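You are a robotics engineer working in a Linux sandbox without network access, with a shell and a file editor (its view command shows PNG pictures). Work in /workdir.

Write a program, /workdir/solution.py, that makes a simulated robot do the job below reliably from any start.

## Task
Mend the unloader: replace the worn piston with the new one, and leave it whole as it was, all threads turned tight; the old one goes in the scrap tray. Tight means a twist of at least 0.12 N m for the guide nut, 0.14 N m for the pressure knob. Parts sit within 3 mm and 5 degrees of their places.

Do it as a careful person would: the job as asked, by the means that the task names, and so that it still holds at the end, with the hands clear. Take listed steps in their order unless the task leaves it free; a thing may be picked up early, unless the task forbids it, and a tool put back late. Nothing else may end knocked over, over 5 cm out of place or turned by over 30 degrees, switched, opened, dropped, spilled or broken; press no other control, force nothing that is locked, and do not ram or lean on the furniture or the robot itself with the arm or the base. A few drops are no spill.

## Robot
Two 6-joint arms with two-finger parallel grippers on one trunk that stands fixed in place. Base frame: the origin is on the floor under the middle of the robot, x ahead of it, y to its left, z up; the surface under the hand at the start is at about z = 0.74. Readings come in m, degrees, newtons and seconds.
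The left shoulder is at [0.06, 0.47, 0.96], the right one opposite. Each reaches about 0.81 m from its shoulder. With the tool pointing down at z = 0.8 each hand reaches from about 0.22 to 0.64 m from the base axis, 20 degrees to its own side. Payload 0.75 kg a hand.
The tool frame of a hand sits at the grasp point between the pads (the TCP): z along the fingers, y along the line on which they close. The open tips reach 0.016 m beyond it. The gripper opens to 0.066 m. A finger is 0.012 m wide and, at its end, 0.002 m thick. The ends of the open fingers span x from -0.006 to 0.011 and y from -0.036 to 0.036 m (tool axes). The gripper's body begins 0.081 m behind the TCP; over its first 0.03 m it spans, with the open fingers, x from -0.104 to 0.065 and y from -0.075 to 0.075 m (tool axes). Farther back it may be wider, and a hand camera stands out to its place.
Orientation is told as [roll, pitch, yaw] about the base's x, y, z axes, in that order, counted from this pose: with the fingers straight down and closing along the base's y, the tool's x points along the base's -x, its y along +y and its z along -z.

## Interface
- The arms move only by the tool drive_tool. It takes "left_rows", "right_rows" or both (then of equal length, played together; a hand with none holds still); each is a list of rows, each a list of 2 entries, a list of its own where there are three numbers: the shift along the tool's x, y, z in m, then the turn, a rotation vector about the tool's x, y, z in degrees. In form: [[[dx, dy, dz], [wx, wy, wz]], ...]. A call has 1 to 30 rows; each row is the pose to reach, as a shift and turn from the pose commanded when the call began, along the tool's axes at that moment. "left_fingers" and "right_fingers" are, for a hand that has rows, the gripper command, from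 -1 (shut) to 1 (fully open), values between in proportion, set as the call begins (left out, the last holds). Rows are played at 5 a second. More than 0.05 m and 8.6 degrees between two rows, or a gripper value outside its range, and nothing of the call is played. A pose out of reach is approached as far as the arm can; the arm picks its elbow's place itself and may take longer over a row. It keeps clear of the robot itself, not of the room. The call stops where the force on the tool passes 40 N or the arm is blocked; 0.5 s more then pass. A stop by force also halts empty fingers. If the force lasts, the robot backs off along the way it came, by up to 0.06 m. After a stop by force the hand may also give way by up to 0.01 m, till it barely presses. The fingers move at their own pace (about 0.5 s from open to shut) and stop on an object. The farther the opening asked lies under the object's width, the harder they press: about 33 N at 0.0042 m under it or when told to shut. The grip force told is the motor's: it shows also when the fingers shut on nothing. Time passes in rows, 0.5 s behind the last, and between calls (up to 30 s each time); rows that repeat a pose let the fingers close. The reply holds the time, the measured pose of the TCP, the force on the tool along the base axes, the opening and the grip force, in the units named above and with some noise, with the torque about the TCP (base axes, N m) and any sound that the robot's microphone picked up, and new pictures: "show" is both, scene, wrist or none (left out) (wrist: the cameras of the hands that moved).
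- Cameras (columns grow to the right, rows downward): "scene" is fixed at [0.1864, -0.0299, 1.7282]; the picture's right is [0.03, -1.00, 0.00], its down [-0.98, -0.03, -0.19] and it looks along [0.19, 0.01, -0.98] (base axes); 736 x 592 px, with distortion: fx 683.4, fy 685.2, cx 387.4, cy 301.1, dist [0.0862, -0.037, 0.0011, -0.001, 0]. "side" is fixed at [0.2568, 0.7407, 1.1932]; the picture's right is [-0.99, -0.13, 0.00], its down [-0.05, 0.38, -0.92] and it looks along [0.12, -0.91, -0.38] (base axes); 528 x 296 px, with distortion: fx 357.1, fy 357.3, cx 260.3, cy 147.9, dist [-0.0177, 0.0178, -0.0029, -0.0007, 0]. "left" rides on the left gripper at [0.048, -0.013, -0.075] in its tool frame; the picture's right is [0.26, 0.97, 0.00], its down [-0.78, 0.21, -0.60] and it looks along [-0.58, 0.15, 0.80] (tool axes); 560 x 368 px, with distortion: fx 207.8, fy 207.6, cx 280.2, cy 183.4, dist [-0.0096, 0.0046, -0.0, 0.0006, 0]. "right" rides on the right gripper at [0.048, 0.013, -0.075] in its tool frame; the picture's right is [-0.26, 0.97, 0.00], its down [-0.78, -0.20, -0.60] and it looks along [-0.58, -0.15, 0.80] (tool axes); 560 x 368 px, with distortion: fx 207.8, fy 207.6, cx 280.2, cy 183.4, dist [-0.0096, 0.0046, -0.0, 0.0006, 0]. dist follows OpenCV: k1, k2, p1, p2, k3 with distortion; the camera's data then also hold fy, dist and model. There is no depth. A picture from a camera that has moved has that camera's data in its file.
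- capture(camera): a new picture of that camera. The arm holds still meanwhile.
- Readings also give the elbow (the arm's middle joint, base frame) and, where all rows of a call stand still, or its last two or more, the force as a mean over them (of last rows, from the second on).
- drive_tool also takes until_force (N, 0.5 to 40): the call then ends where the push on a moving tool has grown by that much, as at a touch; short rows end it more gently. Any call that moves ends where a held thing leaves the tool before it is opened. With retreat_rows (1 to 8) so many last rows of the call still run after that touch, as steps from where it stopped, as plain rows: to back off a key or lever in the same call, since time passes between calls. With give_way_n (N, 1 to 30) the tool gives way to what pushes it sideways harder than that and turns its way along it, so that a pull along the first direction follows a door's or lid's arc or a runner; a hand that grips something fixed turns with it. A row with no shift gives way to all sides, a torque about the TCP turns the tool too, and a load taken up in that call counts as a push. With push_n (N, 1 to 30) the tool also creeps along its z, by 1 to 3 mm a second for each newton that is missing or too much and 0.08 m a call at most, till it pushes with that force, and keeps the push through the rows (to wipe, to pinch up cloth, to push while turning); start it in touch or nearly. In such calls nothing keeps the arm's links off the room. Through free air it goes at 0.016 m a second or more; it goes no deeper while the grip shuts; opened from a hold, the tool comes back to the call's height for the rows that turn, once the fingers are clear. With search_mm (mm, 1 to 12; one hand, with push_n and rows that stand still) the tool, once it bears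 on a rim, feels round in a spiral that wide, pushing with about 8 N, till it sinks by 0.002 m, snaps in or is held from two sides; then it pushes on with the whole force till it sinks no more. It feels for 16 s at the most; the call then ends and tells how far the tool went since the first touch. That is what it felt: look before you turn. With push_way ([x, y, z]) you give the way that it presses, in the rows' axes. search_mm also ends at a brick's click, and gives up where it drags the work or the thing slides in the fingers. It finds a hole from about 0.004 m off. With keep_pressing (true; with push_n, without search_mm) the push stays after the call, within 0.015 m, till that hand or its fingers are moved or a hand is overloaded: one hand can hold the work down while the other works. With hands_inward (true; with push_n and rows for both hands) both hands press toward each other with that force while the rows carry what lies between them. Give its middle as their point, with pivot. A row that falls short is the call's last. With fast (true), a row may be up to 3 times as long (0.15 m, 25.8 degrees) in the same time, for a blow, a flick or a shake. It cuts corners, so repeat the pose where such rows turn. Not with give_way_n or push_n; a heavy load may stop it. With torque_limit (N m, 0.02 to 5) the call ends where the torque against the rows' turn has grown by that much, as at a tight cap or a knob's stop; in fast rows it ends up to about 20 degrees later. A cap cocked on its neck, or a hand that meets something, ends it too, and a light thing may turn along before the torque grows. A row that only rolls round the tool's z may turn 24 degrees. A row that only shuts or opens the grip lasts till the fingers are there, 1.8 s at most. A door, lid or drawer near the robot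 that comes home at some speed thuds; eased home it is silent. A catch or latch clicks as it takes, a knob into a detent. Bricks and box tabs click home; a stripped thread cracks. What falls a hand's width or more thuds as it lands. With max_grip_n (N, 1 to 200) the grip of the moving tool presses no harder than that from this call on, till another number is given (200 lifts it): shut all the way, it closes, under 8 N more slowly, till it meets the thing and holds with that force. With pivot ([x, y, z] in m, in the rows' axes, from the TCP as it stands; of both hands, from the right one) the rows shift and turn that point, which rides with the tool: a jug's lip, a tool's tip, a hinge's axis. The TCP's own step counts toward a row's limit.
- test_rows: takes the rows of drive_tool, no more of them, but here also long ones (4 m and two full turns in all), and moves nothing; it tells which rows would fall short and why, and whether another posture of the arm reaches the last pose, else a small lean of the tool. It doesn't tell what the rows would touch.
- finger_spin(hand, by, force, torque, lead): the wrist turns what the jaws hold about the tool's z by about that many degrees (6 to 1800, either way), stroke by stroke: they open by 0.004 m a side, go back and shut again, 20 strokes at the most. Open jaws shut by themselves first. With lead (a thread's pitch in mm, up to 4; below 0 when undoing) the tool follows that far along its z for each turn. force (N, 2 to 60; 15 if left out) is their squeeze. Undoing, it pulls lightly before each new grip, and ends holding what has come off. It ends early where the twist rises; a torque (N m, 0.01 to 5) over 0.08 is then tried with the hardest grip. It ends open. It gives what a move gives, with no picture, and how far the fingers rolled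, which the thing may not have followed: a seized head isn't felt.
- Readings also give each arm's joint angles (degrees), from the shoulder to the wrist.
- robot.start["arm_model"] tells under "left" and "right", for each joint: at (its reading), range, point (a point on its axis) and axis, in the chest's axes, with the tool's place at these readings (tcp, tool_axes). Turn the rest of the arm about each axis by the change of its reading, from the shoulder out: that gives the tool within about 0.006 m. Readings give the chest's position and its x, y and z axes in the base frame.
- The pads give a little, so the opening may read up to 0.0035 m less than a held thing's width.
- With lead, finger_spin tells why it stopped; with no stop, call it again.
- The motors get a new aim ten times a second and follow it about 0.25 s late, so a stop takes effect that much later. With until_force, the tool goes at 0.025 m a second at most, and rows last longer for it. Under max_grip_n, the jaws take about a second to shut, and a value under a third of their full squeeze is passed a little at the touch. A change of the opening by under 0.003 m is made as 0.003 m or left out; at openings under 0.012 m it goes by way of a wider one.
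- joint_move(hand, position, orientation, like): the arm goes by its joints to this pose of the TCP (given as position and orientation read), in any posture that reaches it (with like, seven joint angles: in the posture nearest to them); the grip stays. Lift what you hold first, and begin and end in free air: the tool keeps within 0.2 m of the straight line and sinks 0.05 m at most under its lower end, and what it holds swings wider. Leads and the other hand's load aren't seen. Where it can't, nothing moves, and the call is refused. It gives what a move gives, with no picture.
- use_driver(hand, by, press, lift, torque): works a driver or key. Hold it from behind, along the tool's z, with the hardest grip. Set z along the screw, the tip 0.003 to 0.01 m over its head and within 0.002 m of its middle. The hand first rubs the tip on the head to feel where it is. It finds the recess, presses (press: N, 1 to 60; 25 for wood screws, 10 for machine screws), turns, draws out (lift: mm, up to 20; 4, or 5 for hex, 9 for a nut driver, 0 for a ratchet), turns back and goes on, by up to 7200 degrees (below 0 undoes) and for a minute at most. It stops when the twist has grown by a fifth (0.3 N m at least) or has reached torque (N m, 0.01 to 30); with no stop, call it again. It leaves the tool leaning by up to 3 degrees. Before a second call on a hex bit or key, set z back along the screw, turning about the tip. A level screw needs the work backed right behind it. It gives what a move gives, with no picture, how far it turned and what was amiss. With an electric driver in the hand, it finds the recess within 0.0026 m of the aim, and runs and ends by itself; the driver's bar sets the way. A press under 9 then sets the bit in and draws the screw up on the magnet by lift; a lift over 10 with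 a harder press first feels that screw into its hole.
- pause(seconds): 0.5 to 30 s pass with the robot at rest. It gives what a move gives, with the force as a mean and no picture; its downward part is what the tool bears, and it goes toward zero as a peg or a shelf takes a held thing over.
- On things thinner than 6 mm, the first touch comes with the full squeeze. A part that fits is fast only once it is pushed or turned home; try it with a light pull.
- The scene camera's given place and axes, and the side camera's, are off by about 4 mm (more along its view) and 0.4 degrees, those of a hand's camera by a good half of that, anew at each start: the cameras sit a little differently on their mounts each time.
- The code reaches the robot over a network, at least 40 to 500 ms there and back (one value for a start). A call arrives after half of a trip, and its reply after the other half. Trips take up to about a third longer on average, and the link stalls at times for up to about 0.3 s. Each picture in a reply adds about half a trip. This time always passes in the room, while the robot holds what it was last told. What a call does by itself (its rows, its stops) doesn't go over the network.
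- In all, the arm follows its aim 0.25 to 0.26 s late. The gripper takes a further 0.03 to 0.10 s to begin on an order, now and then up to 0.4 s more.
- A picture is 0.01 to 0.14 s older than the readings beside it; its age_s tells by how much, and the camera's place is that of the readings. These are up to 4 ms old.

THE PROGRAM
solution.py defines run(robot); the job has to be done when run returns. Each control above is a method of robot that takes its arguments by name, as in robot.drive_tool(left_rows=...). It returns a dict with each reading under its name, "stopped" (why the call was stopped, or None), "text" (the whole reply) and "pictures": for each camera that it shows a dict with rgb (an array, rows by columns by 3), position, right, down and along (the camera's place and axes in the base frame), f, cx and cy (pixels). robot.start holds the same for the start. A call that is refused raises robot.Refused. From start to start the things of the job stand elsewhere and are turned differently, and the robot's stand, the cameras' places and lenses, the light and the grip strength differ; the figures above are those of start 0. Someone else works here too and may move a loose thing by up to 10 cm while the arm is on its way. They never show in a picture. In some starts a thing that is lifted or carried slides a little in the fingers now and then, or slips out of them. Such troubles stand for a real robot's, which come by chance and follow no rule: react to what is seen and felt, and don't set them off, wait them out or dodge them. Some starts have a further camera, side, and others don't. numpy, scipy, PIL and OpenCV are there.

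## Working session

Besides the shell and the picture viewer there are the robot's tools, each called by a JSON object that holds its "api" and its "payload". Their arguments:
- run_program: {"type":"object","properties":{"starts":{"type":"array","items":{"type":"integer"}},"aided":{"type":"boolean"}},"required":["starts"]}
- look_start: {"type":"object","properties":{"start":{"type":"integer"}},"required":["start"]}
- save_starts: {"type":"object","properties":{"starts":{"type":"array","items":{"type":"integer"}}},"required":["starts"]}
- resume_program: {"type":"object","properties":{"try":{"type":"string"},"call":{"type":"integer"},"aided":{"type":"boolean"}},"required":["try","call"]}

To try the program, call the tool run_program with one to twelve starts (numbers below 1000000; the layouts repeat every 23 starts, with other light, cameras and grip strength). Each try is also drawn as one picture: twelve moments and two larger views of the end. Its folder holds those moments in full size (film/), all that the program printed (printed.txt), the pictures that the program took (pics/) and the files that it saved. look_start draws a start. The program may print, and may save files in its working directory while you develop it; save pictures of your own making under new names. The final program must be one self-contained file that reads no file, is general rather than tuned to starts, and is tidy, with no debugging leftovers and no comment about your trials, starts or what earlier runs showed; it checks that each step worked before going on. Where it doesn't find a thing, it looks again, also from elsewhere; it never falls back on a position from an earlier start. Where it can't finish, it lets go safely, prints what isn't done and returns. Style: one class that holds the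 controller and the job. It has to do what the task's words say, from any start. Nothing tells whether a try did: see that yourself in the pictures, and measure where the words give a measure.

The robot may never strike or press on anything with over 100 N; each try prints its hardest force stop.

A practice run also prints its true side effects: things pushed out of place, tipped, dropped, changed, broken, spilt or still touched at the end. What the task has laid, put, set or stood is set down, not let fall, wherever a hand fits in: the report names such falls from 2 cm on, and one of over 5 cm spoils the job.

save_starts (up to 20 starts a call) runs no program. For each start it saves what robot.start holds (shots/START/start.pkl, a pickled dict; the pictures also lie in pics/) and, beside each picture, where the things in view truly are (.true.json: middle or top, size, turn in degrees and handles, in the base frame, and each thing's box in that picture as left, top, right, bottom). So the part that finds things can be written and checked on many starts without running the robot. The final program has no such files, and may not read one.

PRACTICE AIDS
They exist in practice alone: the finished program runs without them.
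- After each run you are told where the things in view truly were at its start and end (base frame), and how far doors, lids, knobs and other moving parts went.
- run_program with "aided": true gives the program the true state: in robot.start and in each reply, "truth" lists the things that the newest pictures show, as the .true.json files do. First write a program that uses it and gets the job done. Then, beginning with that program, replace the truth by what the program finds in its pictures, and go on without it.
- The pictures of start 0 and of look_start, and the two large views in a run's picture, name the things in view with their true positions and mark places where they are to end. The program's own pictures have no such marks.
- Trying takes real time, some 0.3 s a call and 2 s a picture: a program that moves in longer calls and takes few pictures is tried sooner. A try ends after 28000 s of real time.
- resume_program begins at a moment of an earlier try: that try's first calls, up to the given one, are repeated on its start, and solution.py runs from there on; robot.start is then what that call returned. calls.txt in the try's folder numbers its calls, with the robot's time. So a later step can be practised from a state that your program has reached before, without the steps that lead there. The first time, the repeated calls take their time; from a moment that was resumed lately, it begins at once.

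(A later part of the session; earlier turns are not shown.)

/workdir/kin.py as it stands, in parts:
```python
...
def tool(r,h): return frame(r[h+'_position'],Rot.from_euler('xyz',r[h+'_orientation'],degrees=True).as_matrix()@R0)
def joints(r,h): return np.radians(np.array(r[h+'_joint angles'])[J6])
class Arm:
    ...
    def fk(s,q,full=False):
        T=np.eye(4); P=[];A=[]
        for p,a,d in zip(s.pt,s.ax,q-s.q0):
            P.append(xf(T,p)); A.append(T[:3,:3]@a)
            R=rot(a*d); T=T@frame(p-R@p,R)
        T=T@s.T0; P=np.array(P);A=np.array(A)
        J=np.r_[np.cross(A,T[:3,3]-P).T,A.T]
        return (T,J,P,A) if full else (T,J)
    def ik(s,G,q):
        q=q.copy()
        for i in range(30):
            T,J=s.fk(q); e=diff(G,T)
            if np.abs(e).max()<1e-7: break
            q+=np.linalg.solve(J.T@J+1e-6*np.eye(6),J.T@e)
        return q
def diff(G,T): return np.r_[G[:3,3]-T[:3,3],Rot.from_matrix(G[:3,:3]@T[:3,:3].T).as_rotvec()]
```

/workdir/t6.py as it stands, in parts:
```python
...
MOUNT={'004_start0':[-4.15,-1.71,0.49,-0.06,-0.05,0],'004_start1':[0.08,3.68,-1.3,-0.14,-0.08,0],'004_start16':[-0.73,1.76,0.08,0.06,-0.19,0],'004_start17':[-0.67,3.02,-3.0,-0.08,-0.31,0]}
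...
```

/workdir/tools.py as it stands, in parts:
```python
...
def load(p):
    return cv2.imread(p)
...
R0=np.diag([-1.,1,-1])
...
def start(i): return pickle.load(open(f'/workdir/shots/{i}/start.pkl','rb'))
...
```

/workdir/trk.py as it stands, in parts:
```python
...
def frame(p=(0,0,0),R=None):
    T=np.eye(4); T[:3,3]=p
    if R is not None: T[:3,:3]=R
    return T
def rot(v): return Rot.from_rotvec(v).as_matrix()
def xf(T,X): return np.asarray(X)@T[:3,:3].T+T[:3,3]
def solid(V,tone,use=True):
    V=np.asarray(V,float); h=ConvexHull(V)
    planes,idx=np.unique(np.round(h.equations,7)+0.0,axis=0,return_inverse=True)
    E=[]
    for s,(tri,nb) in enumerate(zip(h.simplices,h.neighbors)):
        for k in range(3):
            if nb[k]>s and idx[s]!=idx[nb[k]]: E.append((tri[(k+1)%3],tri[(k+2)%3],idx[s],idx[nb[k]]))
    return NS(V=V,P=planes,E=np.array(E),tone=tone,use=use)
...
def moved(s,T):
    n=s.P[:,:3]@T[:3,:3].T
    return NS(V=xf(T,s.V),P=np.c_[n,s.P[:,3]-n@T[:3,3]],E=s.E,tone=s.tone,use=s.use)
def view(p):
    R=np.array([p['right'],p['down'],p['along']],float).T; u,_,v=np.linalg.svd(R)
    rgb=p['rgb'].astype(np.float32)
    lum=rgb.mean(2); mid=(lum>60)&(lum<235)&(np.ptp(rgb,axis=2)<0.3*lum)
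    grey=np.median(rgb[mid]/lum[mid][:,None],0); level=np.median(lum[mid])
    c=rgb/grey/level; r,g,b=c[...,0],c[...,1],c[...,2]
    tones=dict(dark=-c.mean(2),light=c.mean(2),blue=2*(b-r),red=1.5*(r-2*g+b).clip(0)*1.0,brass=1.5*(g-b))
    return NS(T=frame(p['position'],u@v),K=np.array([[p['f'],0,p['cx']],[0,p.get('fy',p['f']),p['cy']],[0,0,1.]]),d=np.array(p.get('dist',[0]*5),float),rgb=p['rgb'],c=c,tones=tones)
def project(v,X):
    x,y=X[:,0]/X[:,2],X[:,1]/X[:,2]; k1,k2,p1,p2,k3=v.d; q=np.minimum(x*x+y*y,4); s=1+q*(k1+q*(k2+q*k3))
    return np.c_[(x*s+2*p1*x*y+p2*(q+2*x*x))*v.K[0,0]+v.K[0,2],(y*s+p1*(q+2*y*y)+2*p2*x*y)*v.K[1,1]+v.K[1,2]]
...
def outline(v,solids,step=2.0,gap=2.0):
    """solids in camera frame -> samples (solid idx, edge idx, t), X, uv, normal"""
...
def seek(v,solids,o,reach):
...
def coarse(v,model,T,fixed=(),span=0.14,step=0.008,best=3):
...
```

View /workdir/v/a.png

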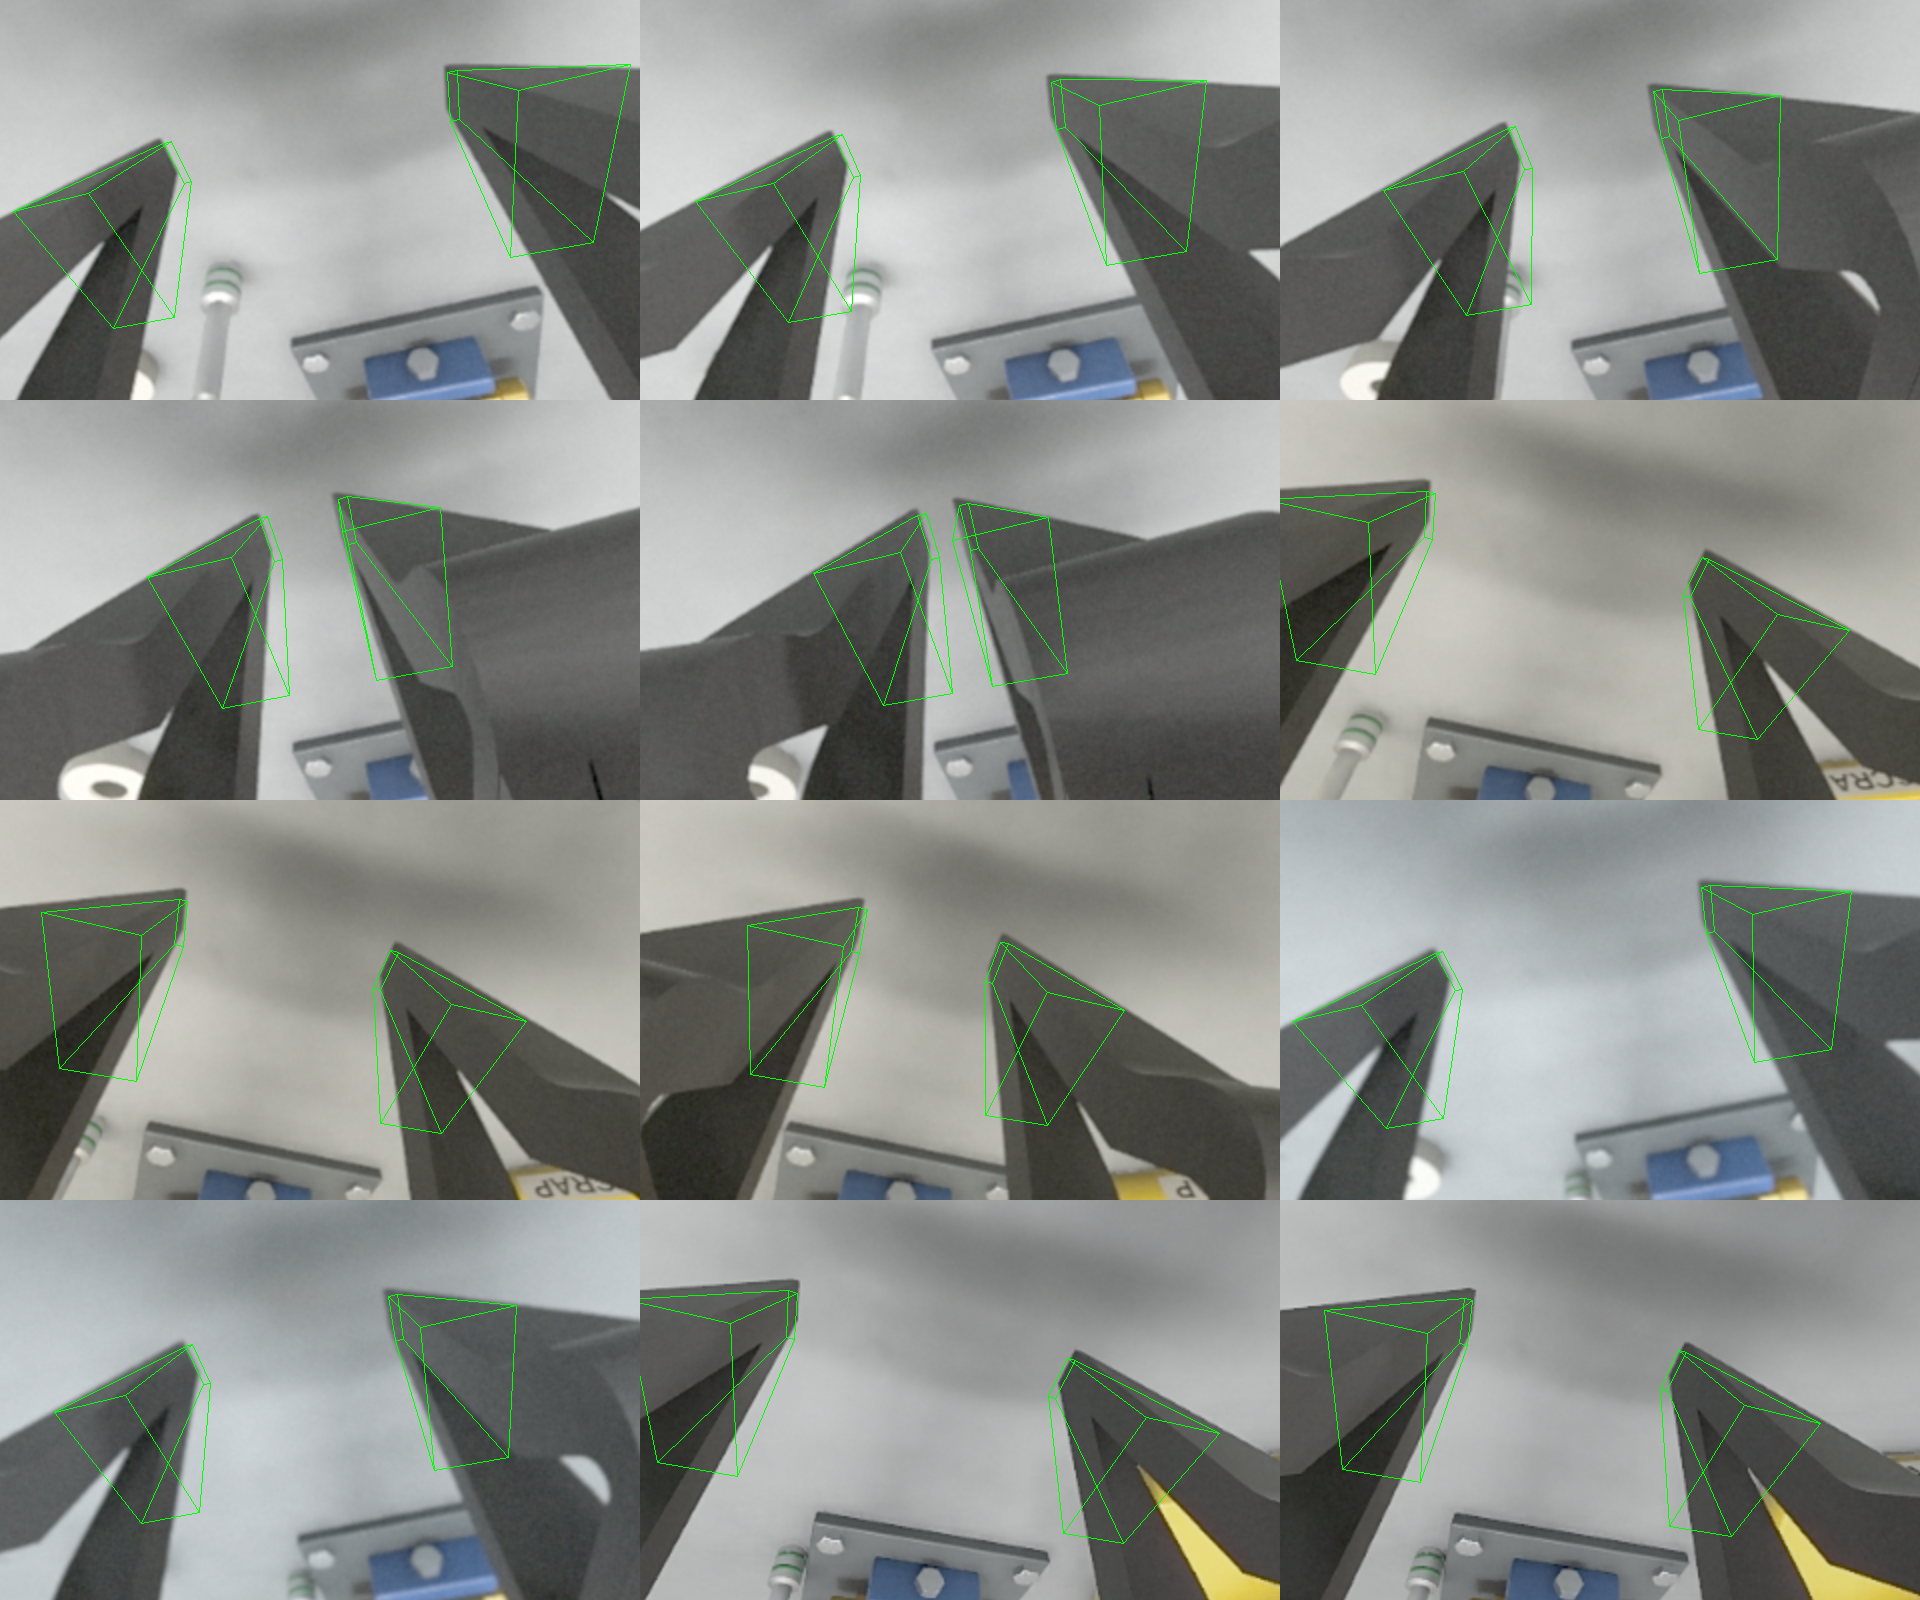

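```bash
cd /workdir; cat > t7.py <<'E'
from t6 import *
G=dict(zt=.016,a1=.007,a2=.004,y0=0.0005,t0=.002,b1=.016,b2=.012,y1=0.001,t1=.014,sx=0.,sy=0.,ry=0.)
def fing(g,op):
    g=NS(**g); out=[]
    for s in (1,-1):
        V=[[x+s*g.sx,s*(op/2+y)+g.sy+g.ry*k,z] for k,z,xs,ys in ((0,g.zt,(g.a1,-g.a2),(g.y0,g.y0+g.t0)),(1,-.02,(g.b1,-g.b2),(g.y1,g.y1+g.t1))) for x in xs for y in ys]
        out.append(NS(V=np.array(V),tone='dark',use=True))
    return out
def topo(M):
    ref=[solid([[x,s*(.03+y),z] for z,xs,ys in ((.016,(.006,-.006),(0,.002)),(-.02,(.016,-.016),(0,.014))) for x in xs for y in ys],'dark') for s in (1,-1)]
    for m,r in zip(M,ref):
        m.E=r.E; P=[]
        for p in r.P:
            idx=np.abs(r.V@p[:3]+p[3])<1e-6; X=m.V[idx]; n=np.linalg.svd(X-X.mean(0))[2][2]; n*=np.sign(n@p[:3]); P.append(np.r_[n,-n@X.mean(0)])
        m.P=np.array(P)
    return M
groups={}
for d in D: groups.setdefault(d['run'],dict(x=np.zeros(6),sig=np.array([.0003,.0003,.0015,.002,.002,.004]),D=[]))['D'].append(d)
for i in range(40):
    st=start(i)
    for h in ('left','right'):
        v=view(st['pictures'][h]); T=np.linalg.inv(v.T)@tool(st,h); M=topo(fing(G,.066))
        T1=coarse(v,M,T,span=.09,step=.005,best=1)[0]
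        x=np.zeros(6); x[:2]=(np.linalg.inv(T)@T1)[:2,3]
        groups[f'{i}{h}']=dict(x=x,sig=np.array([.0025]*3+[.004]*3),D=[dict(v=v,T=T,op=st[h+'_opening'])])
keys=list(G); mv=lambda x:frame(x[:3],rot(x[3:]))
for it,reach in enumerate((8,8,6,6,4,4,3,2,2,2,2)):
    N=len(keys); H=np.eye(N)*1e5; H[-3:,-3:]+=np.eye(3)*1e6; b=np.zeros(N); tot=[]
    for gr in groups.values():
        A=np.diag(1/gr['sig']**2); c=A@gr['x']; B=np.zeros((6,N))
        for d in gr['D']:
            M=topo(fing(G,d['op'])); dM=[fing({**G,k:G[k]+1e-5},d['op']) for k in keys]
            v=d['v']; T=d['T']@mv(gr['x']); S=[moved(s,T) for s in M]; o=outline(v,S)
            o=o[xf(np.linalg.inv(T),o[:,3:6])[:,2]>(-.014 if d['op']>.03 else .0)]
            dd,w0=seek(v,S,o,reach); si=o[:,0].astype(int); ei=o[:,1].astype(int); t=o[:,2:3]
            E=np.array([M[a].E[e,:2] for a,e in zip(si,ei)]); off=si*8
            def pts(M): V=np.concatenate([s.V for s in M]); return V[off+E[:,0]]*(1-t)+V[off+E[:,1]]*t
            f=lambda T,X:np.sum(project(v,xf(T,X))*o[:,8:10],1)
            X=pts(M); f0=f(T,X); r=-dd
            Jg=np.stack([(f(T,pts(m))-f0)/1e-5 for m in dM],1); Jp=np.stack([(f(d['T']@mv(gr['x']+e*1e-6),X)-f0)/1e-6 for e in np.eye(6)],1)
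            w=w0/(1+(r/(reach/3))**2)**2*0.5
            A+=Jp.T@(Jp*w[:,None]); B+=Jp.T@(Jg*w[:,None]); c+=Jp.T@(w*r); H+=Jg.T@(Jg*w[:,None]); b+=Jg.T@(w*r); tot.append(r[w0>.3]); gr['q']=np.mean(np.abs(r)<.7)
        H-=B.T@np.linalg.solve(A,B); b-=B.T@np.linalg.solve(A,c); gr['abc']=(A,B,c)
    x=-np.linalg.solve(H,b)
    for k,dx in zip(keys,x): G[k]+=dx
    for gr in groups.values(): A,B,c=gr['abc']; gr['x']=gr['x']-np.linalg.solve(A,c+B@x)
    r=np.concatenate(tot); print(it,np.median(np.abs(r)),(np.abs(r)<1).mean())
print({k:round(float(v)*1000,2) for k,v in G.items()})
for k in MOUNT: print(k,groups[k]['x']*1000)
for h in ('left','right'):
    X=np.array([groups[f'{i}{h}']['x'] for i in range(40)])*1000; print(h,X.mean(0),X.std(0),np.abs(X).max(0)); print(np.array([groups[f'{i}{h}']['q'] for i in range(40)]).round(2))
for k in ('0right','1left','17right','16left'): print(k,groups[k]['x']*1000)
E
python3 t7.py
```

```text
0 1.233361242117315 0.42493288810318863
1 0.2813410257646697 0.8156556483835815
2 0.14102429261004257 0.897080771297236
3 0.12978470386562835 0.9077521700089793
4 0.12455340690510477 0.9274330900243309
5 0.12013237361318047 0.9266200182537268
6 0.11559545702202968 0.9437194631702641
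7 0.110370502532537 0.9652492575977759
8 0.10942583706555359 0.9640106073999243
9 0.10892502660250872 0.9638888888888889
10 0.10876230288495818 0.9641028882007204
{'zt': 16.31, 'a1': 8.71, 'a2': 1.14, 'y0': -0.05, 't0': 1.87, 'b1': 16.01, 'b2': 13.82, 'y1': 3.35, 't1': 14.11, 'sx': 0.0, 'sy': -0.59, 'ry': 0.05}
004_start0 [-0.3174 -0.682  -2.2357 -0.23   -0.0329 -0.9672]
004_start1 [ 0.1792 -0.1344 -1.3113 -0.2302  0.1714  2.7501]
004_start16 [ 0.2355  1.0531 -0.6025 -0.5802 -0.1557  0.8622]
004_start17 [-0.1667 -0.3931 -1.9354 -0.1466 -0.3355 -1.41  ]
left [-0.2871 -0.0972  0.729  -0.1823 -0.2248  0.6381] [2.13   1.7959 2.589  0.9256 0.5744 1.7557] [5.3527 4.3534 5.9751 2.1673 1.485  4.8591]
[0.99 0.95 0.93 0.99 0.96 1.   0.96 0.98 0.96 0.95 0.97 0.98 0.96 0.97 1.   0.96 0.98 0.96 0.99 0.75 0.98 0.97 0.99 0.94 0.98 0.98 0.94 0.95 0.99 1.   0.99 0.98 0.96 0.91 0.98 1.   0.93 0.99 0.93
 1.  ]
right [ 0.4036  0.3715 -0.3085  0.2771  0.2525 -0.6939] [2.0205 1.5597 2.0684 1.0931 0.4818 1.9146] [4.6085 3.5822 5.0382 2.7988 1.213  4.5962]
[0.82 0.91 0.86 0.85 0.84 0.68 0.82 0.7  0.92 0.9  0.87 0.89 0.85 0.88 0.84 0.98 0.81 0.89 0.85 0.86 0.81 0.62 0.96 0.91 0.9  0.83 0.65 0.89 0.87 0.81 0.83 0.95 0.86 0.82 0.95 0.89 0.85 0.88 0.88
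 0.84]
0right [ 3.6653  0.828  -2.6335  0.0553  0.5682 -0.331 ]
1left [ 0.0888 -3.9411 -0.3509 -0.8326 -0.148   1.5632]
17right [ 0.4933 -3.5822  0.9157  0.9896  0.616  -2.0924]
16left [ 1.1901 -0.7956 -1.1931 -0.4484  0.8228  0.507 ]
```

```bash
cd /workdir; cat > solution.py <<'E'
import sys; sys.path.insert(0,'/workdir')
from kin import *
def run(robot):
    st={'r':robot.start}; log=[('start',{},robot.start)]
    def call(name,**k):
        r=getattr(robot,name)(**k); log.append((name,k,r))
        if 'left_position' in r: st['r']=r
        return r
    def row(T): return [list(T[:3,3]),list(Rot.from_matrix(T[:3,:3]).as_rotvec(degrees=True))]
    def go(h,p,rpy):
        T=np.linalg.inv(tool(st['r'],h))@frame(p,Rot.from_euler('xyz',rpy,degrees=True).as_matrix()@R0); d,w=map(np.array,row(T))
        n=int(max(1,np.ceil(np.linalg.norm(d)/0.02),np.ceil(np.linalg.norm(w)/7)))
        return call('drive_tool',**{h+'_rows':[[list(d*(i+1)/n),list(w*(i+1)/n)] for i in range(n)]})
    k=np.array([t for t in robot.start['truth'] if t['name']=='pressure knob'][0]['centre']); k[2]=0
    h='right' if k[1]<0 else 'left'; s=1 if h=='right' else -1
    go('left',[0.25,0.35,1.0],[0,0,0]); go('right',[0.25,-0.35,1.0],[0,0,0])
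    A=Arm(robot.start,h); out=[]
    for p in (k+[0,0,.92],np.array([.25,-s*.2,.85])):
        go(h,[p[0],p[1],.95],[0,0,45*s])
        for i in range(3): go(h,p,[0,0,45*s])
        qc=A.ik(tool(st['r'],h),joints(st['r'],h)); u=np.radians([.06,-.2,.14,.08,.08,.08])
        for m in [1]*12+[0]*3+[-1]*20+[-3]*2+[4]+[0]*3+[-4]+[12,0,0,-4,0,0,-12,0,0,4,0]:
            q1=qc+m*u; r=call('drive_tool',**{h+'_rows':[row(np.linalg.inv(A.fk(qc)[0])@A.fk(q1)[0])]}); qc=q1
            out.append((m,r['time'],qc,A.ik(tool(r,h),joints(r,h)),joints(r,h),np.r_[r[h+'_wrist_force'],r[h+'_wrist_torque']]))
    pickle.dump((h,out,log),open('log.pkl','wb'))
E
```

```text
(no output)
```

{"api": "run_program", "payload": {"starts": [0,16], "aided": true}}

```text
start 0: the program ran to its end; ended at 107 s after 116 calls; force stops 0; side effects: none; picture: runs/005_start0/film.png
truly, at the start (base frame, m): new piston middle [0.332, -0.15, 0.772], turned -164.0 degrees; pressure knob middle [0.44, -0.07, 0.825], turned -90.0 degrees; scrap tray top [0.385, 0.146, 0.744], turned -81.0 degrees; scrap tray middle [0.385, 0.146, 0.753], turned -81.0 degrees; piston collar middle [0.38, -0.235, 0.747], turned -90.0 degrees; brush strip middle [0.41, -0.412, 0.758], turned 0.0 degrees; brush strip middle [0.41, -0.462, 0.758], turned 0.0 degrees; brush strip middle [0.41, -0.512, 0.758], turned 0.0 degrees; leaflet middle [0.699, -0.127, 0.873], turned -98.0 degrees; brush strip middle [0.41, -0.562, 0.758], turned 0.0 degrees
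truly, at the end (base frame, m): new piston middle [0.332, -0.15, 0.772], turned -164.0 degrees; pressure knob middle [0.44, -0.07, 0.825], turned -90.0 degrees; scrap tray top [0.385, 0.146, 0.744], turned -81.0 degrees; piston collar middle [0.38, -0.235, 0.747], turned -90.0 degrees; brush strip middle [0.41, -0.412, 0.758], turned 0.0 degrees; brush strip middle [0.41, -0.462, 0.758], turned 0.0 degrees; scrap tray middle [0.385, 0.146, 0.753], turned -81.0 degrees; brush strip middle [0.41, -0.512, 0.758], turned 0.0 degrees; brush strip middle [0.41, -0.562, 0.758], turned 0.0 degrees; leaflet middle [0.699, -0.127, 0.873], turned -98.0 degrees

start 16: the program ran to its end; ended at 102 s after 116 calls; force stops 0; side effects: none; picture: runs/005_start16/film.png
truly, at the start (base frame, m): new piston middle [0.431, 0.056, 0.772], turned -154.0 degrees; pressure knob middle [0.44, 0.13, 0.825], turned -90.0 degrees; scrap tray top [0.359, 0.281, 0.744], turned -68.0 degrees; piston collar middle [0.38, -0.035, 0.747], turned -90.0 degrees; brush strip middle [0.41, -0.212, 0.758], turned 0.0 degrees; brush strip middle [0.41, -0.262, 0.758], turned 0.0 degrees; scrap tray middle [0.359, 0.281, 0.753], turned -68.0 degrees; brush strip middle [0.41, -0.312, 0.758], turned 0.0 degrees; brush strip middle [0.41, -0.362, 0.758], turned 0.0 degrees; leaflet middle [0.7, 0.215, 0.873], turned -91.0 degrees
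truly, at the end (base frame, m): new piston middle [0.431, 0.056, 0.772], turned -154.0 degrees; pressure knob middle [0.44, 0.13, 0.825], turned -90.0 degrees; scrap tray top [0.359, 0.281, 0.744], turned -68.0 degrees; scrap tray middle [0.359, 0.281, 0.753], turned -68.0 degrees; piston collar middle [0.38, -0.035, 0.747], turned -90.0 degrees; brush strip middle [0.41, -0.362, 0.758], turned 0.0 degrees; brush strip middle [0.41, -0.312, 0.758], turned 0.0 degrees; brush strip middle [0.41, -0.262, 0.758], turned 0.0 degrees; brush strip middle [0.41, -0.212, 0.758], turned 0.0 degrees; leaflet middle [0.7, 0.215, 0.873], turned -91.0 degrees
```

```bash
cd /workdir; python3 -c "
from kin import *
np.set_printoptions(precision=2,suppress=True,linewidth=220,formatter={'float':lambda x:'%5.2f'%x})
h,out,log=pickle.load(open('runs/005_start0/log.pkl','rb')); A=Arm(log[0][2],h)
for i,(m,t,qc,q,qj,w) in enumerate(out[:54]):
    T,J=A.fk(q)
    print('%3d %.1f'%(m,t),np.degrees(q-out[0][3]),np.degrees(qc-q),J[:3,:3].T@w[:3],w[3:])
"
```

```text
  1 13.3 [ 0.00  0.00  0.00  0.00  0.00  0.00] [ 0.05 -0.17 -0.02  0.08  0.11  0.07] [ 0.08 -0.67 -2.84] [-0.04 -0.02 -0.01]
  1 14.2 [ 0.00 -0.09  0.13  0.00 -0.04  0.00] [ 0.11 -0.28 -0.01  0.16  0.22  0.15] [ 0.46  0.86 -0.08] [ 0.12 -0.22  0.02]
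  1 15.0 [ 0.02 -0.04  0.02  0.22  0.71  0.01] [ 0.16 -0.53  0.24  0.02 -0.45  0.22] [-0.00  2.42  1.78] [ 0.12 -0.24  0.00]
  1 15.8 [ 0.02 -0.03 -0.10  0.22  0.92  0.01] [ 0.22 -0.74  0.50  0.10 -0.57  0.30] [ 0.39  2.55  1.93] [ 0.11 -0.24  0.05]
  1 16.6 [ 0.19 -0.12  0.03  0.22  0.79  0.19] [ 0.10 -0.84  0.52  0.18 -0.37  0.21] [-0.15 -0.94 -3.90] [-0.18  0.00 -0.02]
  1 17.4 [ 0.22 -0.16 -0.05  0.32  0.89  0.31] [ 0.13 -1.01  0.73  0.15 -0.39  0.16] [-0.08  1.07 -1.57] [ 0.10 -0.20 -0.01]
  1 18.2 [ 0.29 -0.41 -0.05  0.42  0.94  0.38] [ 0.12 -0.96  0.87  0.14 -0.35  0.18] [-0.60  0.30 -2.84] [ 0.11 -0.23  0.03]
  1 19.1 [ 0.42 -0.87  0.32  0.42  0.93  0.51] [ 0.05 -0.70  0.64  0.22 -0.27  0.13] [ 0.10 -0.64 -3.87] [ 0.10 -0.14 -0.02]
  1 19.9 [ 0.46 -0.89  0.29  0.42  0.99  0.54] [ 0.07 -0.87  0.81  0.30 -0.24  0.17] [-0.15 -0.31 -3.42] [ 0.10 -0.16 -0.02]
  1 20.7 [ 0.53 -1.06  0.53  0.92  0.90  0.69] [ 0.06 -0.90  0.71 -0.13 -0.07  0.10] [-0.36 -0.15 -3.16] [ 0.11 -0.24  0.00]
  1 21.6 [ 0.56 -1.07  0.40  0.92  1.04  0.73] [ 0.09 -1.09  0.98 -0.05 -0.13  0.15] [-0.27  0.21 -3.11] [ 0.14 -0.22 -0.03]
  1 22.4 [ 0.58 -1.58  0.85  0.92  1.10  0.75] [ 0.13 -0.79  0.67  0.03 -0.11  0.21] [-0.49 -0.99 -4.02] [ 0.06 -0.15  0.02]
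  0 23.2 [ 0.57 -1.67  1.01  0.93  1.12  0.74] [ 0.14 -0.70  0.51  0.03 -0.14  0.21] [-0.66 -0.85 -4.06] [ 0.00 -0.10  0.01]
  0 24.0 [ 0.58 -1.69  1.01  0.93  1.14  0.75] [ 0.13 -0.67  0.51  0.03 -0.16  0.20] [ 0.19 -0.07 -3.27] [-0.04 -0.05  0.02]
  0 24.8 [ 0.56 -1.72  1.02  0.93  1.16  0.73] [ 0.15 -0.65  0.50  0.03 -0.17  0.23] [-0.41 -0.48 -3.40] [-0.04 -0.08 -0.01]
 -1 25.6 [ 0.57 -1.78  1.11  0.93  1.14  0.73] [ 0.09 -0.38  0.28 -0.05 -0.24  0.14] [-0.02  1.72  1.41] [ 0.13 -0.17  0.00]
 -1 26.4 [ 0.57 -1.75  0.98  0.93  1.23  0.74] [ 0.03 -0.22  0.26 -0.13 -0.41  0.06] [-0.01  1.29  1.23] [-0.07 -0.11  0.00]
 -1 27.3 [ 0.57 -1.80  0.94  0.92  1.13  0.74] [-0.03  0.03  0.17 -0.20 -0.38 -0.02] [ 0.31  1.98  2.38] [ 0.00 -0.08 -0.02]
 -1 28.1 [ 0.57 -1.79  0.62  0.81  1.14  0.75] [-0.10  0.23  0.34 -0.17 -0.48 -0.11] [-0.09  2.07  3.30] [ 0.20 -0.12  0.00]
 -1 28.9 [ 0.58 -1.79  0.32  0.70  1.34  0.66] [-0.17  0.42  0.50 -0.15 -0.75 -0.11] [-0.11  0.55  1.63] [-0.03  0.10 -0.01]
 -1 29.8 [ 0.57 -1.73  0.17  0.70  1.43  0.75] [-0.22  0.56  0.51 -0.23 -0.92 -0.28] [ 0.51  0.84  2.83] [-0.03  0.12 -0.02]
 -1 30.6 [ 0.56 -1.55 -0.03  0.70  1.35  0.64] [-0.27  0.58  0.57 -0.30 -0.92 -0.25] [ 0.13  1.08  3.08] [-0.08  0.16 -0.03]
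 -1 31.4 [ 0.52 -1.45 -0.12  0.49  1.06  0.61] [-0.29  0.69  0.52 -0.17 -0.71 -0.29] [ 0.16 -0.25  0.63] [-0.08  0.19 -0.02]
 -1 32.2 [ 0.51 -1.47 -0.04  0.48  0.69  0.59] [-0.34  0.90  0.30 -0.24 -0.42 -0.36] [ 0.11 -0.17  0.52] [-0.12  0.18 -0.01]
 -1 33.1 [ 0.48 -1.22 -0.21  0.48  0.71  0.46] [-0.36  0.85  0.33 -0.33 -0.53 -0.30] [ 0.64  1.98  3.76] [ 0.16 -0.06 -0.04]
 -1 33.9 [ 0.45 -0.50 -1.19  0.19  1.08  0.45] [-0.40  0.33  1.17 -0.11 -0.97 -0.37] [ 0.04  1.53  3.86] [ 0.21 -0.08 -0.01]
 -1 34.7 [ 0.33 -0.30 -1.36  0.19  1.16  0.33] [-0.34  0.33  1.20 -0.19 -1.13 -0.34] [ 0.77  0.78  2.68] [ 0.02  0.06  0.00]
 -1 35.5 [ 0.24 -0.11 -1.32  0.19  1.12  0.24] [-0.31  0.34  1.02 -0.28 -1.17 -0.33] [-0.01  1.67  3.30] [-0.01  0.14 -0.01]
 -1 36.4 [ 0.19  0.33 -1.95  0.19  1.11  0.18] [-0.31  0.11  1.51 -0.35 -1.25 -0.35] [-0.12  1.58  3.80] [ 0.12 -0.06 -0.02]
 -1 37.2 [ 0.01  0.36 -2.05  0.19  1.19  0.01] [-0.20  0.28  1.47 -0.43 -1.41 -0.25] [-0.31  0.05  1.54] [-0.08  0.26  0.01]
 -1 38.3 [-0.06  0.58 -1.85 -0.02  0.48 -0.06] [-0.19  0.26  1.13 -0.30 -0.77 -0.27] [ 0.27 -1.98 -1.72] [-0.11  0.17 -0.02]
 -1 39.1 [-0.05  0.65 -1.92 -0.13  0.17 -0.14] [-0.26  0.38  1.06 -0.28 -0.54 -0.26] [-0.28 -2.28 -2.39] [-0.13  0.23 -0.01]
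 -1 39.9 [-0.12  0.65 -1.89 -0.12  0.14 -0.32] [-0.24  0.58  0.89 -0.36 -0.60 -0.17] [ 0.29  0.31  1.46] [ 0.03  0.13  0.00]
 -1 40.7 [-0.26  0.84 -1.92 -0.32  0.19 -0.44] [-0.17  0.59  0.78 -0.24 -0.72 -0.13] [ 0.62  0.35  2.07] [-0.02  0.13 -0.02]
 -1 41.6 [-0.27  0.85 -1.89 -0.32 -0.05 -0.45] [-0.21  0.79  0.61 -0.32 -0.57 -0.19] [ 0.01 -0.41  0.59] [-0.10  0.19 -0.03]
 -3 42.4 [-0.31  1.77 -2.28 -0.62 -0.27 -0.57] [-0.36  0.47  0.59 -0.26 -0.58 -0.32] [-0.21  1.63  3.66] [ 0.07 -0.02  0.00]
 -3 43.2 [-0.55  2.53 -3.05 -0.82 -0.17 -0.80] [-0.30  0.31  0.93 -0.30 -0.93 -0.33] [-0.05  1.92  4.01] [ 0.08 -0.01 -0.02]
  4 44.0 [-0.53  2.44 -2.82 -0.82 -0.10 -0.78] [-0.08 -0.40  1.26  0.01 -0.67 -0.02] [-0.14  1.08  1.00] [ 0.18 -0.15  0.05]
  0 44.8 [-0.53  2.43 -2.84 -0.82 -0.09 -0.78] [-0.08 -0.40  1.28  0.01 -0.69 -0.02] [ 0.01 -0.32 -0.84] [ 0.04 -0.01 -0.01]
  0 45.6 [-0.53  2.43 -2.84 -0.82 -0.09 -0.78] [-0.08 -0.40  1.28  0.01 -0.69 -0.02] [ 0.10  0.14 -0.39] [ 0.05 -0.02  0.00]
  0 46.5 [-0.53  2.43 -2.84 -0.82 -0.09 -0.78] [-0.08 -0.40  1.28  0.01 -0.69 -0.02] [ 0.06 -0.18 -0.68] [ 0.01 -0.06 -0.01]
 -4 47.3 [-0.57  2.46 -2.90 -0.82 -0.25 -0.92] [-0.28  0.38  0.78 -0.31 -0.84 -0.21] [ 0.39  0.09  0.91] [-0.15  0.14 -0.01]
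 12 48.2 [-0.13  1.75 -1.72 -0.20  0.27 -0.32] [ 0.00 -1.32  1.28  0.04 -0.40  0.15] [-0.20  0.07 -2.33] [ 0.11 -0.23  0.03]
  0 49.0 [-0.08  1.66 -1.58 -0.19  0.43 -0.27] [-0.04 -1.23  1.14  0.03 -0.56  0.11] [ 0.15  1.32 -1.03] [ 0.12 -0.17  0.01]
  0 49.8 [-0.08  1.65 -1.63 -0.19  0.48 -0.27] [-0.04 -1.22  1.19  0.03 -0.61  0.11] [-0.14  0.64 -1.65] [ 0.10 -0.21  0.00]
 -4 50.6 [-0.07  1.63 -1.63 -0.40  0.42 -0.35] [-0.30 -0.39  0.63 -0.09 -0.87 -0.14] [ 0.13  1.22  0.85] [-0.14  0.21  0.00]
  0 51.5 [-0.08  1.69 -1.79 -0.40  0.51 -0.36] [-0.29 -0.45  0.79 -0.08 -0.96 -0.13] [-0.34  1.45  1.55] [-0.05  0.16  0.00]
  0 52.3 [-0.08  1.62 -1.70 -0.40  0.39 -0.36] [-0.29 -0.39  0.70 -0.08 -0.84 -0.13] [ 0.20  0.95  1.13] [-0.05  0.18  0.00]
-12 53.1 [-0.73  2.74 -2.70 -1.32 -0.64 -1.34] [-0.36  0.89  0.02 -0.12 -0.78 -0.11] [ 0.17  1.28  3.43] [-0.11  0.26 -0.01]
  0 53.9 [-0.74  2.70 -2.62 -1.32 -0.88 -1.35] [-0.34  0.93 -0.06 -0.12 -0.54 -0.10] [-0.13  0.27  1.68] [-0.10  0.17  0.02]
  0 54.8 [-0.74  2.70 -2.62 -1.32 -0.88 -1.35] [-0.34  0.93 -0.06 -0.12 -0.54 -0.10] [-0.25 -0.20  1.52] [-0.05  0.18  0.01]
  4 55.6 [-0.72  2.70 -2.59 -1.12 -0.61 -1.35] [-0.13  0.13  0.47 -0.00 -0.49  0.22] [ 0.36  0.73  0.75] [ 0.09 -0.21  0.02]
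  0 56.4 [-0.72  2.70 -2.61 -1.12 -0.59 -1.35] [-0.13  0.13  0.49 -0.00 -0.50  0.22] [ 0.36  0.60  0.62] [ 0.11 -0.19  0.01]
  1 63.8 [ 8.16 -35.81 73.62  0.18 -38.34  8.08] [ 0.12 -0.19  0.11  0.08  0.11  0.14] [ 0.31 -0.39 -1.20] [ 0.06 -0.07 -0.05]
```

```bash
cd /workdir; python3 -c "
from kin import *
np.set_printoptions(precision=2,suppress=True,linewidth=220,formatter={'float':lambda x:'%5.2f'%x})
h,out,log=pickle.load(open('runs/005_start0/log.pkl','rb')); A=Arm(log[0][2],h)
for i,(m,t,qc,q,qj,w) in enumerate(out[53:]):
    T,J=A.fk(q)
    print('%3d'%(m),np.degrees(q-out[53][3]),np.degrees(qc-q),(J.T@w)[:5],(diff(A.fk(qc)[0],T)[:3]*1000).round(1))
"
```

```text
  1 [ 0.00  0.00  0.00  0.00  0.00  0.00] [ 0.12 -0.19  0.11  0.08  0.11  0.14] [ 0.26 -0.48 -1.29  0.16 -0.67] [-1.20 -0.10  0.70]
  1 [ 0.00 -0.01  0.04  0.00 -0.03  0.00] [ 0.17 -0.39  0.21  0.16  0.22  0.21] [ 0.02 -0.50 -1.30  0.02 -0.65] [-2.00 -0.40  1.40]
  1 [ 0.01 -0.01  0.20 -0.09  0.03  0.07] [ 0.23 -0.58  0.19  0.33  0.24  0.23] [ 0.02 -0.33 -2.16 -0.03 -1.33] [-2.40  0.40  2.60]
  1 [-0.04 -0.03  0.34  0.28  0.37 -0.22] [ 0.34 -0.76  0.19  0.04 -0.02  0.60] [ 0.30 -0.18 -2.15  0.04 -1.43] [-1.50  1.30  3.60]
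  1 [-0.03 -0.02  0.34  0.21  0.56  0.43] [ 0.39 -0.97  0.32  0.19 -0.13  0.03] [-0.11  0.07 -2.12  0.09 -1.54] [-2.20  1.60  4.30]
  1 [-0.02 -0.16  0.61  0.26  0.63  0.41] [ 0.44 -1.03  0.19  0.22 -0.13  0.13] [-0.09  0.11 -2.18  0.06 -1.52] [-1.90  2.60  5.10]
  1 [ 0.02 -0.29  0.79  0.26  0.58  0.55] [ 0.46 -1.11  0.15  0.30  0.01  0.07] [-0.33  0.19 -2.19 -0.11 -1.50] [-2.20  2.70  5.60]
  1 [ 0.06 -0.49  0.80  0.39  0.75  0.60] [ 0.48 -1.11  0.29  0.25 -0.08  0.10] [ 0.20 -0.10 -2.48  0.00 -1.65] [-2.50  2.20  5.10]
  1 [ 0.08 -0.51  0.84  0.39  0.73  0.62] [ 0.52 -1.28  0.38  0.33  0.01  0.16] [-0.35  0.16 -2.26 -0.25 -1.64] [-3.30  1.90  5.70]
  1 [ 0.13 -0.81  0.99  0.39  0.88  0.58] [ 0.53 -1.19  0.38  0.41 -0.06  0.28] [-0.08  0.01 -2.30 -0.13 -1.61] [-3.40  2.10  5.20]
  1 [ 0.35 -1.17  1.21  0.40  1.02  0.80] [ 0.37 -1.02  0.29  0.48 -0.12  0.14] [-0.13  0.22 -1.94 -0.15 -1.47] [-2.60  2.10  4.50]
  1 [ 0.42 -1.30  1.34  0.40  1.02  0.87] [ 0.36 -1.09  0.30  0.56 -0.03  0.15] [-0.35 -0.08 -2.51 -0.27 -1.66] [-2.80  2.00  4.90]
  0 [ 0.45 -1.39  1.44  0.40  1.01  0.89] [ 0.33 -1.01  0.21  0.56 -0.02  0.13] [-0.20 -0.13 -2.38 -0.20 -1.53] [-2.40  2.30  4.80]
  0 [ 0.44 -1.35  1.39  0.42  1.12  0.87] [ 0.34 -1.04  0.25  0.54 -0.13  0.15] [-0.47  0.23 -2.34 -0.35 -1.65] [-2.30  2.40  4.80]
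  0 [ 0.43 -1.39  1.47  0.42  1.08  0.86] [ 0.35 -1.01  0.18  0.54 -0.09  0.16] [-0.21 -0.20 -2.63 -0.20 -1.69] [-2.20  2.70  4.90]
 -1 [ 0.43 -1.41  1.50  0.42  1.07  0.86] [ 0.29 -0.79  0.01  0.46 -0.16  0.08] [-0.25  0.32 -1.00 -0.18 -0.76] [-1.20  3.20  4.30]
 -1 [ 0.45 -1.42  1.51  0.42  1.06  0.87] [ 0.21 -0.58 -0.14  0.38 -0.24 -0.02] [ 0.04  0.00 -0.66 -0.06 -0.44] [-0.10  3.60  3.80]
 -1 [ 0.35 -1.42  1.49  0.41  1.09  0.58] [ 0.25 -0.37 -0.27  0.31 -0.34  0.20] [ 0.20 -0.09  0.37  0.07  0.35] [ 0.30  4.30  3.10]
 -1 [ 0.34 -1.46  1.52  0.39  1.00  0.59] [ 0.20 -0.13 -0.43  0.25 -0.33  0.11] [ 0.19  0.30  1.48  0.01  0.96] [ 1.10  4.60  2.40]
 -1 [ 0.22 -1.44  1.46  0.39  1.04  0.47] [ 0.26  0.04 -0.51  0.17 -0.45  0.15] [ 0.52  0.54  2.49  0.17  1.41] [ 1.30  5.20  1.70]
 -1 [ 0.15 -1.10  1.28  0.41  0.98  0.39] [ 0.26 -0.10 -0.48  0.07 -0.47  0.15] [ 0.22  0.56  2.56  0.04  1.50] [ 1.60  5.10  2.40]
 -1 [ 0.07 -0.97  1.05  0.38  0.99  0.33] [ 0.29 -0.02 -0.38  0.02 -0.56  0.13] [ 0.30  0.11  2.09  0.11  1.31] [ 1.30  4.70  1.60]
 -1 [ 0.07 -0.81  0.84  0.38  1.04  0.32] [ 0.23  0.02 -0.31 -0.06 -0.69  0.06] [ 0.29  0.32  2.11  0.07  1.19] [ 1.70  4.30  1.10]
 -1 [-0.02 -0.83  0.86  0.26  0.54  0.00] [ 0.26  0.24 -0.48 -0.02 -0.28  0.29] [-0.34  0.20  1.61 -0.05  0.99] [ 1.00  3.90  0.50]
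 -1 [-0.03 -0.45  0.61  0.31  0.61 -0.03] [ 0.21  0.05 -0.36 -0.15 -0.42  0.25] [ 0.02  0.95  2.92  0.09  1.20] [ 1.60  3.60  1.10]
 -1 [-0.08 -0.27  0.54  0.33  0.61 -0.10] [ 0.20  0.08 -0.43 -0.25 -0.50  0.24] [ 0.34  0.71  2.49  0.27  1.19] [ 2.20  4.00  1.20]
 -1 [-0.15  0.06  0.31  0.24  0.72 -0.11] [ 0.21 -0.05 -0.34 -0.24 -0.69  0.16] [-0.01 -0.03  2.00  0.09  1.33] [ 2.40  4.30  1.60]
 -1 [-0.29  0.24  0.32  0.24  0.52 -0.25] [ 0.29 -0.03 -0.50 -0.32 -0.57  0.23] [ 0.02  0.48  2.28  0.08  1.37] [ 2.60  5.00  2.10]
 -1 [-0.45  0.35  0.31  0.17  0.13 -0.46] [ 0.39  0.05 -0.62 -0.33 -0.26  0.36] [-0.00  0.22  2.02  0.10  1.35] [ 1.90  5.00  2.10]
 -1 [-0.48  0.46  0.20 -0.38  0.10 -0.42] [ 0.35  0.14 -0.65  0.14 -0.31  0.24] [ 0.08  0.41  2.41  0.14  1.33] [ 1.20  5.70  1.70]
 -1 [-0.46  0.74 -0.16 -0.39  0.18 -0.60] [ 0.28  0.07 -0.43  0.07 -0.47  0.34] [-0.09  0.44  2.51  0.06  1.26] [ 1.20  4.70  1.30]
 -1 [-0.44  1.01 -0.25 -0.48  0.21 -0.53] [ 0.20 -0.00 -0.48  0.08 -0.59  0.19] [ 0.12  0.63  2.62  0.15  1.48] [ 2.10  5.20  1.80]
 -1 [-0.60  1.02 -0.23 -0.37  0.06 -0.76] [ 0.30  0.18 -0.65 -0.11 -0.51  0.33] [ 0.19  0.72  2.68  0.22  1.44] [ 2.30  5.70  1.40]
 -1 [-0.63  1.22 -0.57 -0.37  0.21 -0.78] [ 0.27  0.19 -0.45 -0.19 -0.74  0.28] [-0.04  0.31  2.26  0.16  1.27] [ 2.30  4.90  0.60]
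 -1 [-0.78  1.46 -0.63 -0.59 -0.36 -0.89] [ 0.36  0.14 -0.52 -0.05 -0.26  0.31] [-0.17  0.06  1.36  0.04  0.98] [ 0.90  4.60  1.20]
 -3 [-0.84  2.10 -1.02 -1.11 -0.45 -0.90] [ 0.24  0.11 -0.55  0.23 -0.40  0.08] [-0.11  0.10  2.00  0.06  1.36] [ 1.40  5.30  1.50]
 -3 [-0.99  2.67 -1.33 -1.12 -0.72 -1.24] [ 0.21  0.14 -0.67 -0.00 -0.37  0.18] [-0.03  0.42  2.14  0.10  1.29] [ 2.40  5.30  1.80]
  4 [-0.90  2.66 -1.31 -0.98 -0.73 -1.05] [ 0.36 -0.66 -0.12  0.18 -0.04  0.31] [ 0.06  0.38 -0.96 -0.01 -0.84] [-0.70  3.40  4.30]
  0 [-0.86  2.64 -1.27 -0.98 -0.75 -1.01] [ 0.32 -0.63 -0.16  0.18 -0.02  0.26] [ 0.09  0.26 -1.13 -0.02 -0.92] [-0.40  3.40  4.30]
  0 [-0.86  2.62 -1.28 -0.98 -0.73 -1.01] [ 0.32 -0.62 -0.16  0.18 -0.04  0.27] [-0.18  0.34 -1.35 -0.15 -1.07] [-0.40  3.40  4.20]
  0 [-0.86  2.60 -1.25 -0.98 -0.74 -1.00] [ 0.32 -0.60 -0.19  0.18 -0.03  0.26] [ 0.12  0.21 -1.11 -0.02 -0.89] [-0.30  3.50  4.20]
 -4 [-0.99  2.73 -1.44 -1.38 -0.63 -0.87] [ 0.21  0.08 -0.55  0.26 -0.46 -0.19] [ 0.04  0.36  2.38  0.14  1.34] [ 1.60  5.40  1.70]
 12 [-0.57  1.47 -0.74 -0.63  0.16 -0.55] [ 0.51 -1.06  0.43  0.47 -0.29  0.45] [-0.04  0.25 -2.24 -0.14 -1.61] [-3.30  2.60  4.50]
  0 [-0.54  1.48 -0.70 -0.59  0.30 -0.46] [ 0.48 -1.07  0.39  0.43 -0.44  0.35] [ 0.26  0.11 -2.21 -0.02 -1.52] [-2.60  3.10  4.70]
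  0 [-0.54  1.46 -0.67 -0.59  0.29 -0.45] [ 0.48 -1.05  0.36  0.43 -0.43  0.35] [-0.06 -0.05 -2.54 -0.18 -1.64] [-2.50  3.20  4.70]
 -4 [-0.57  1.44 -0.65 -0.63  0.09 -0.55] [ 0.27 -0.24 -0.23  0.15 -0.54  0.13] [-0.10  0.11  0.37  0.07  0.37] [ 0.70  4.40  2.20]
  0 [-0.59  1.47 -0.69 -0.63  0.11 -0.57] [ 0.29 -0.27 -0.18  0.15 -0.56  0.15] [-0.26  0.16  0.12 -0.03  0.18] [ 0.50  4.30  2.20]
  0 [-0.58  1.42 -0.62 -0.65 -0.02 -0.55] [ 0.28 -0.21 -0.26  0.17 -0.43  0.13] [-0.14  0.17  0.18  0.02  0.21] [ 0.50  4.30  2.20]
-12 [-0.86  3.26 -1.81 -1.66 -0.77 -1.15] [-0.16  0.35 -0.75  0.22 -0.64 -0.23] [-0.16  0.32  1.96  0.03  1.26] [ 4.30  5.20  0.80]
  0 [-0.81  3.25 -1.82 -1.81 -0.83 -1.00] [-0.21  0.36 -0.74  0.37 -0.58 -0.38] [-0.09  0.20  2.33  0.11  1.49] [ 4.00  5.00  0.70]
  0 [-0.82  3.29 -1.88 -1.81 -0.81 -1.01] [-0.20  0.32 -0.67  0.37 -0.60 -0.38] [ 0.29  0.35  2.24  0.23  1.38] [ 3.80  4.80  0.70]
  4 [-0.83  3.36 -1.94 -1.65 -0.74 -0.92] [ 0.05 -0.55 -0.06  0.53 -0.36 -0.14] [-0.07  0.72  0.36 -0.11 -0.24] [ 0.30  3.20  3.50]
  0 [-0.89  3.34 -1.93 -1.52 -0.74 -1.07] [ 0.11 -0.53 -0.06  0.40 -0.36  0.01] [ 0.38  0.65  0.61  0.06 -0.07] [ 0.30  3.20  3.40]
```

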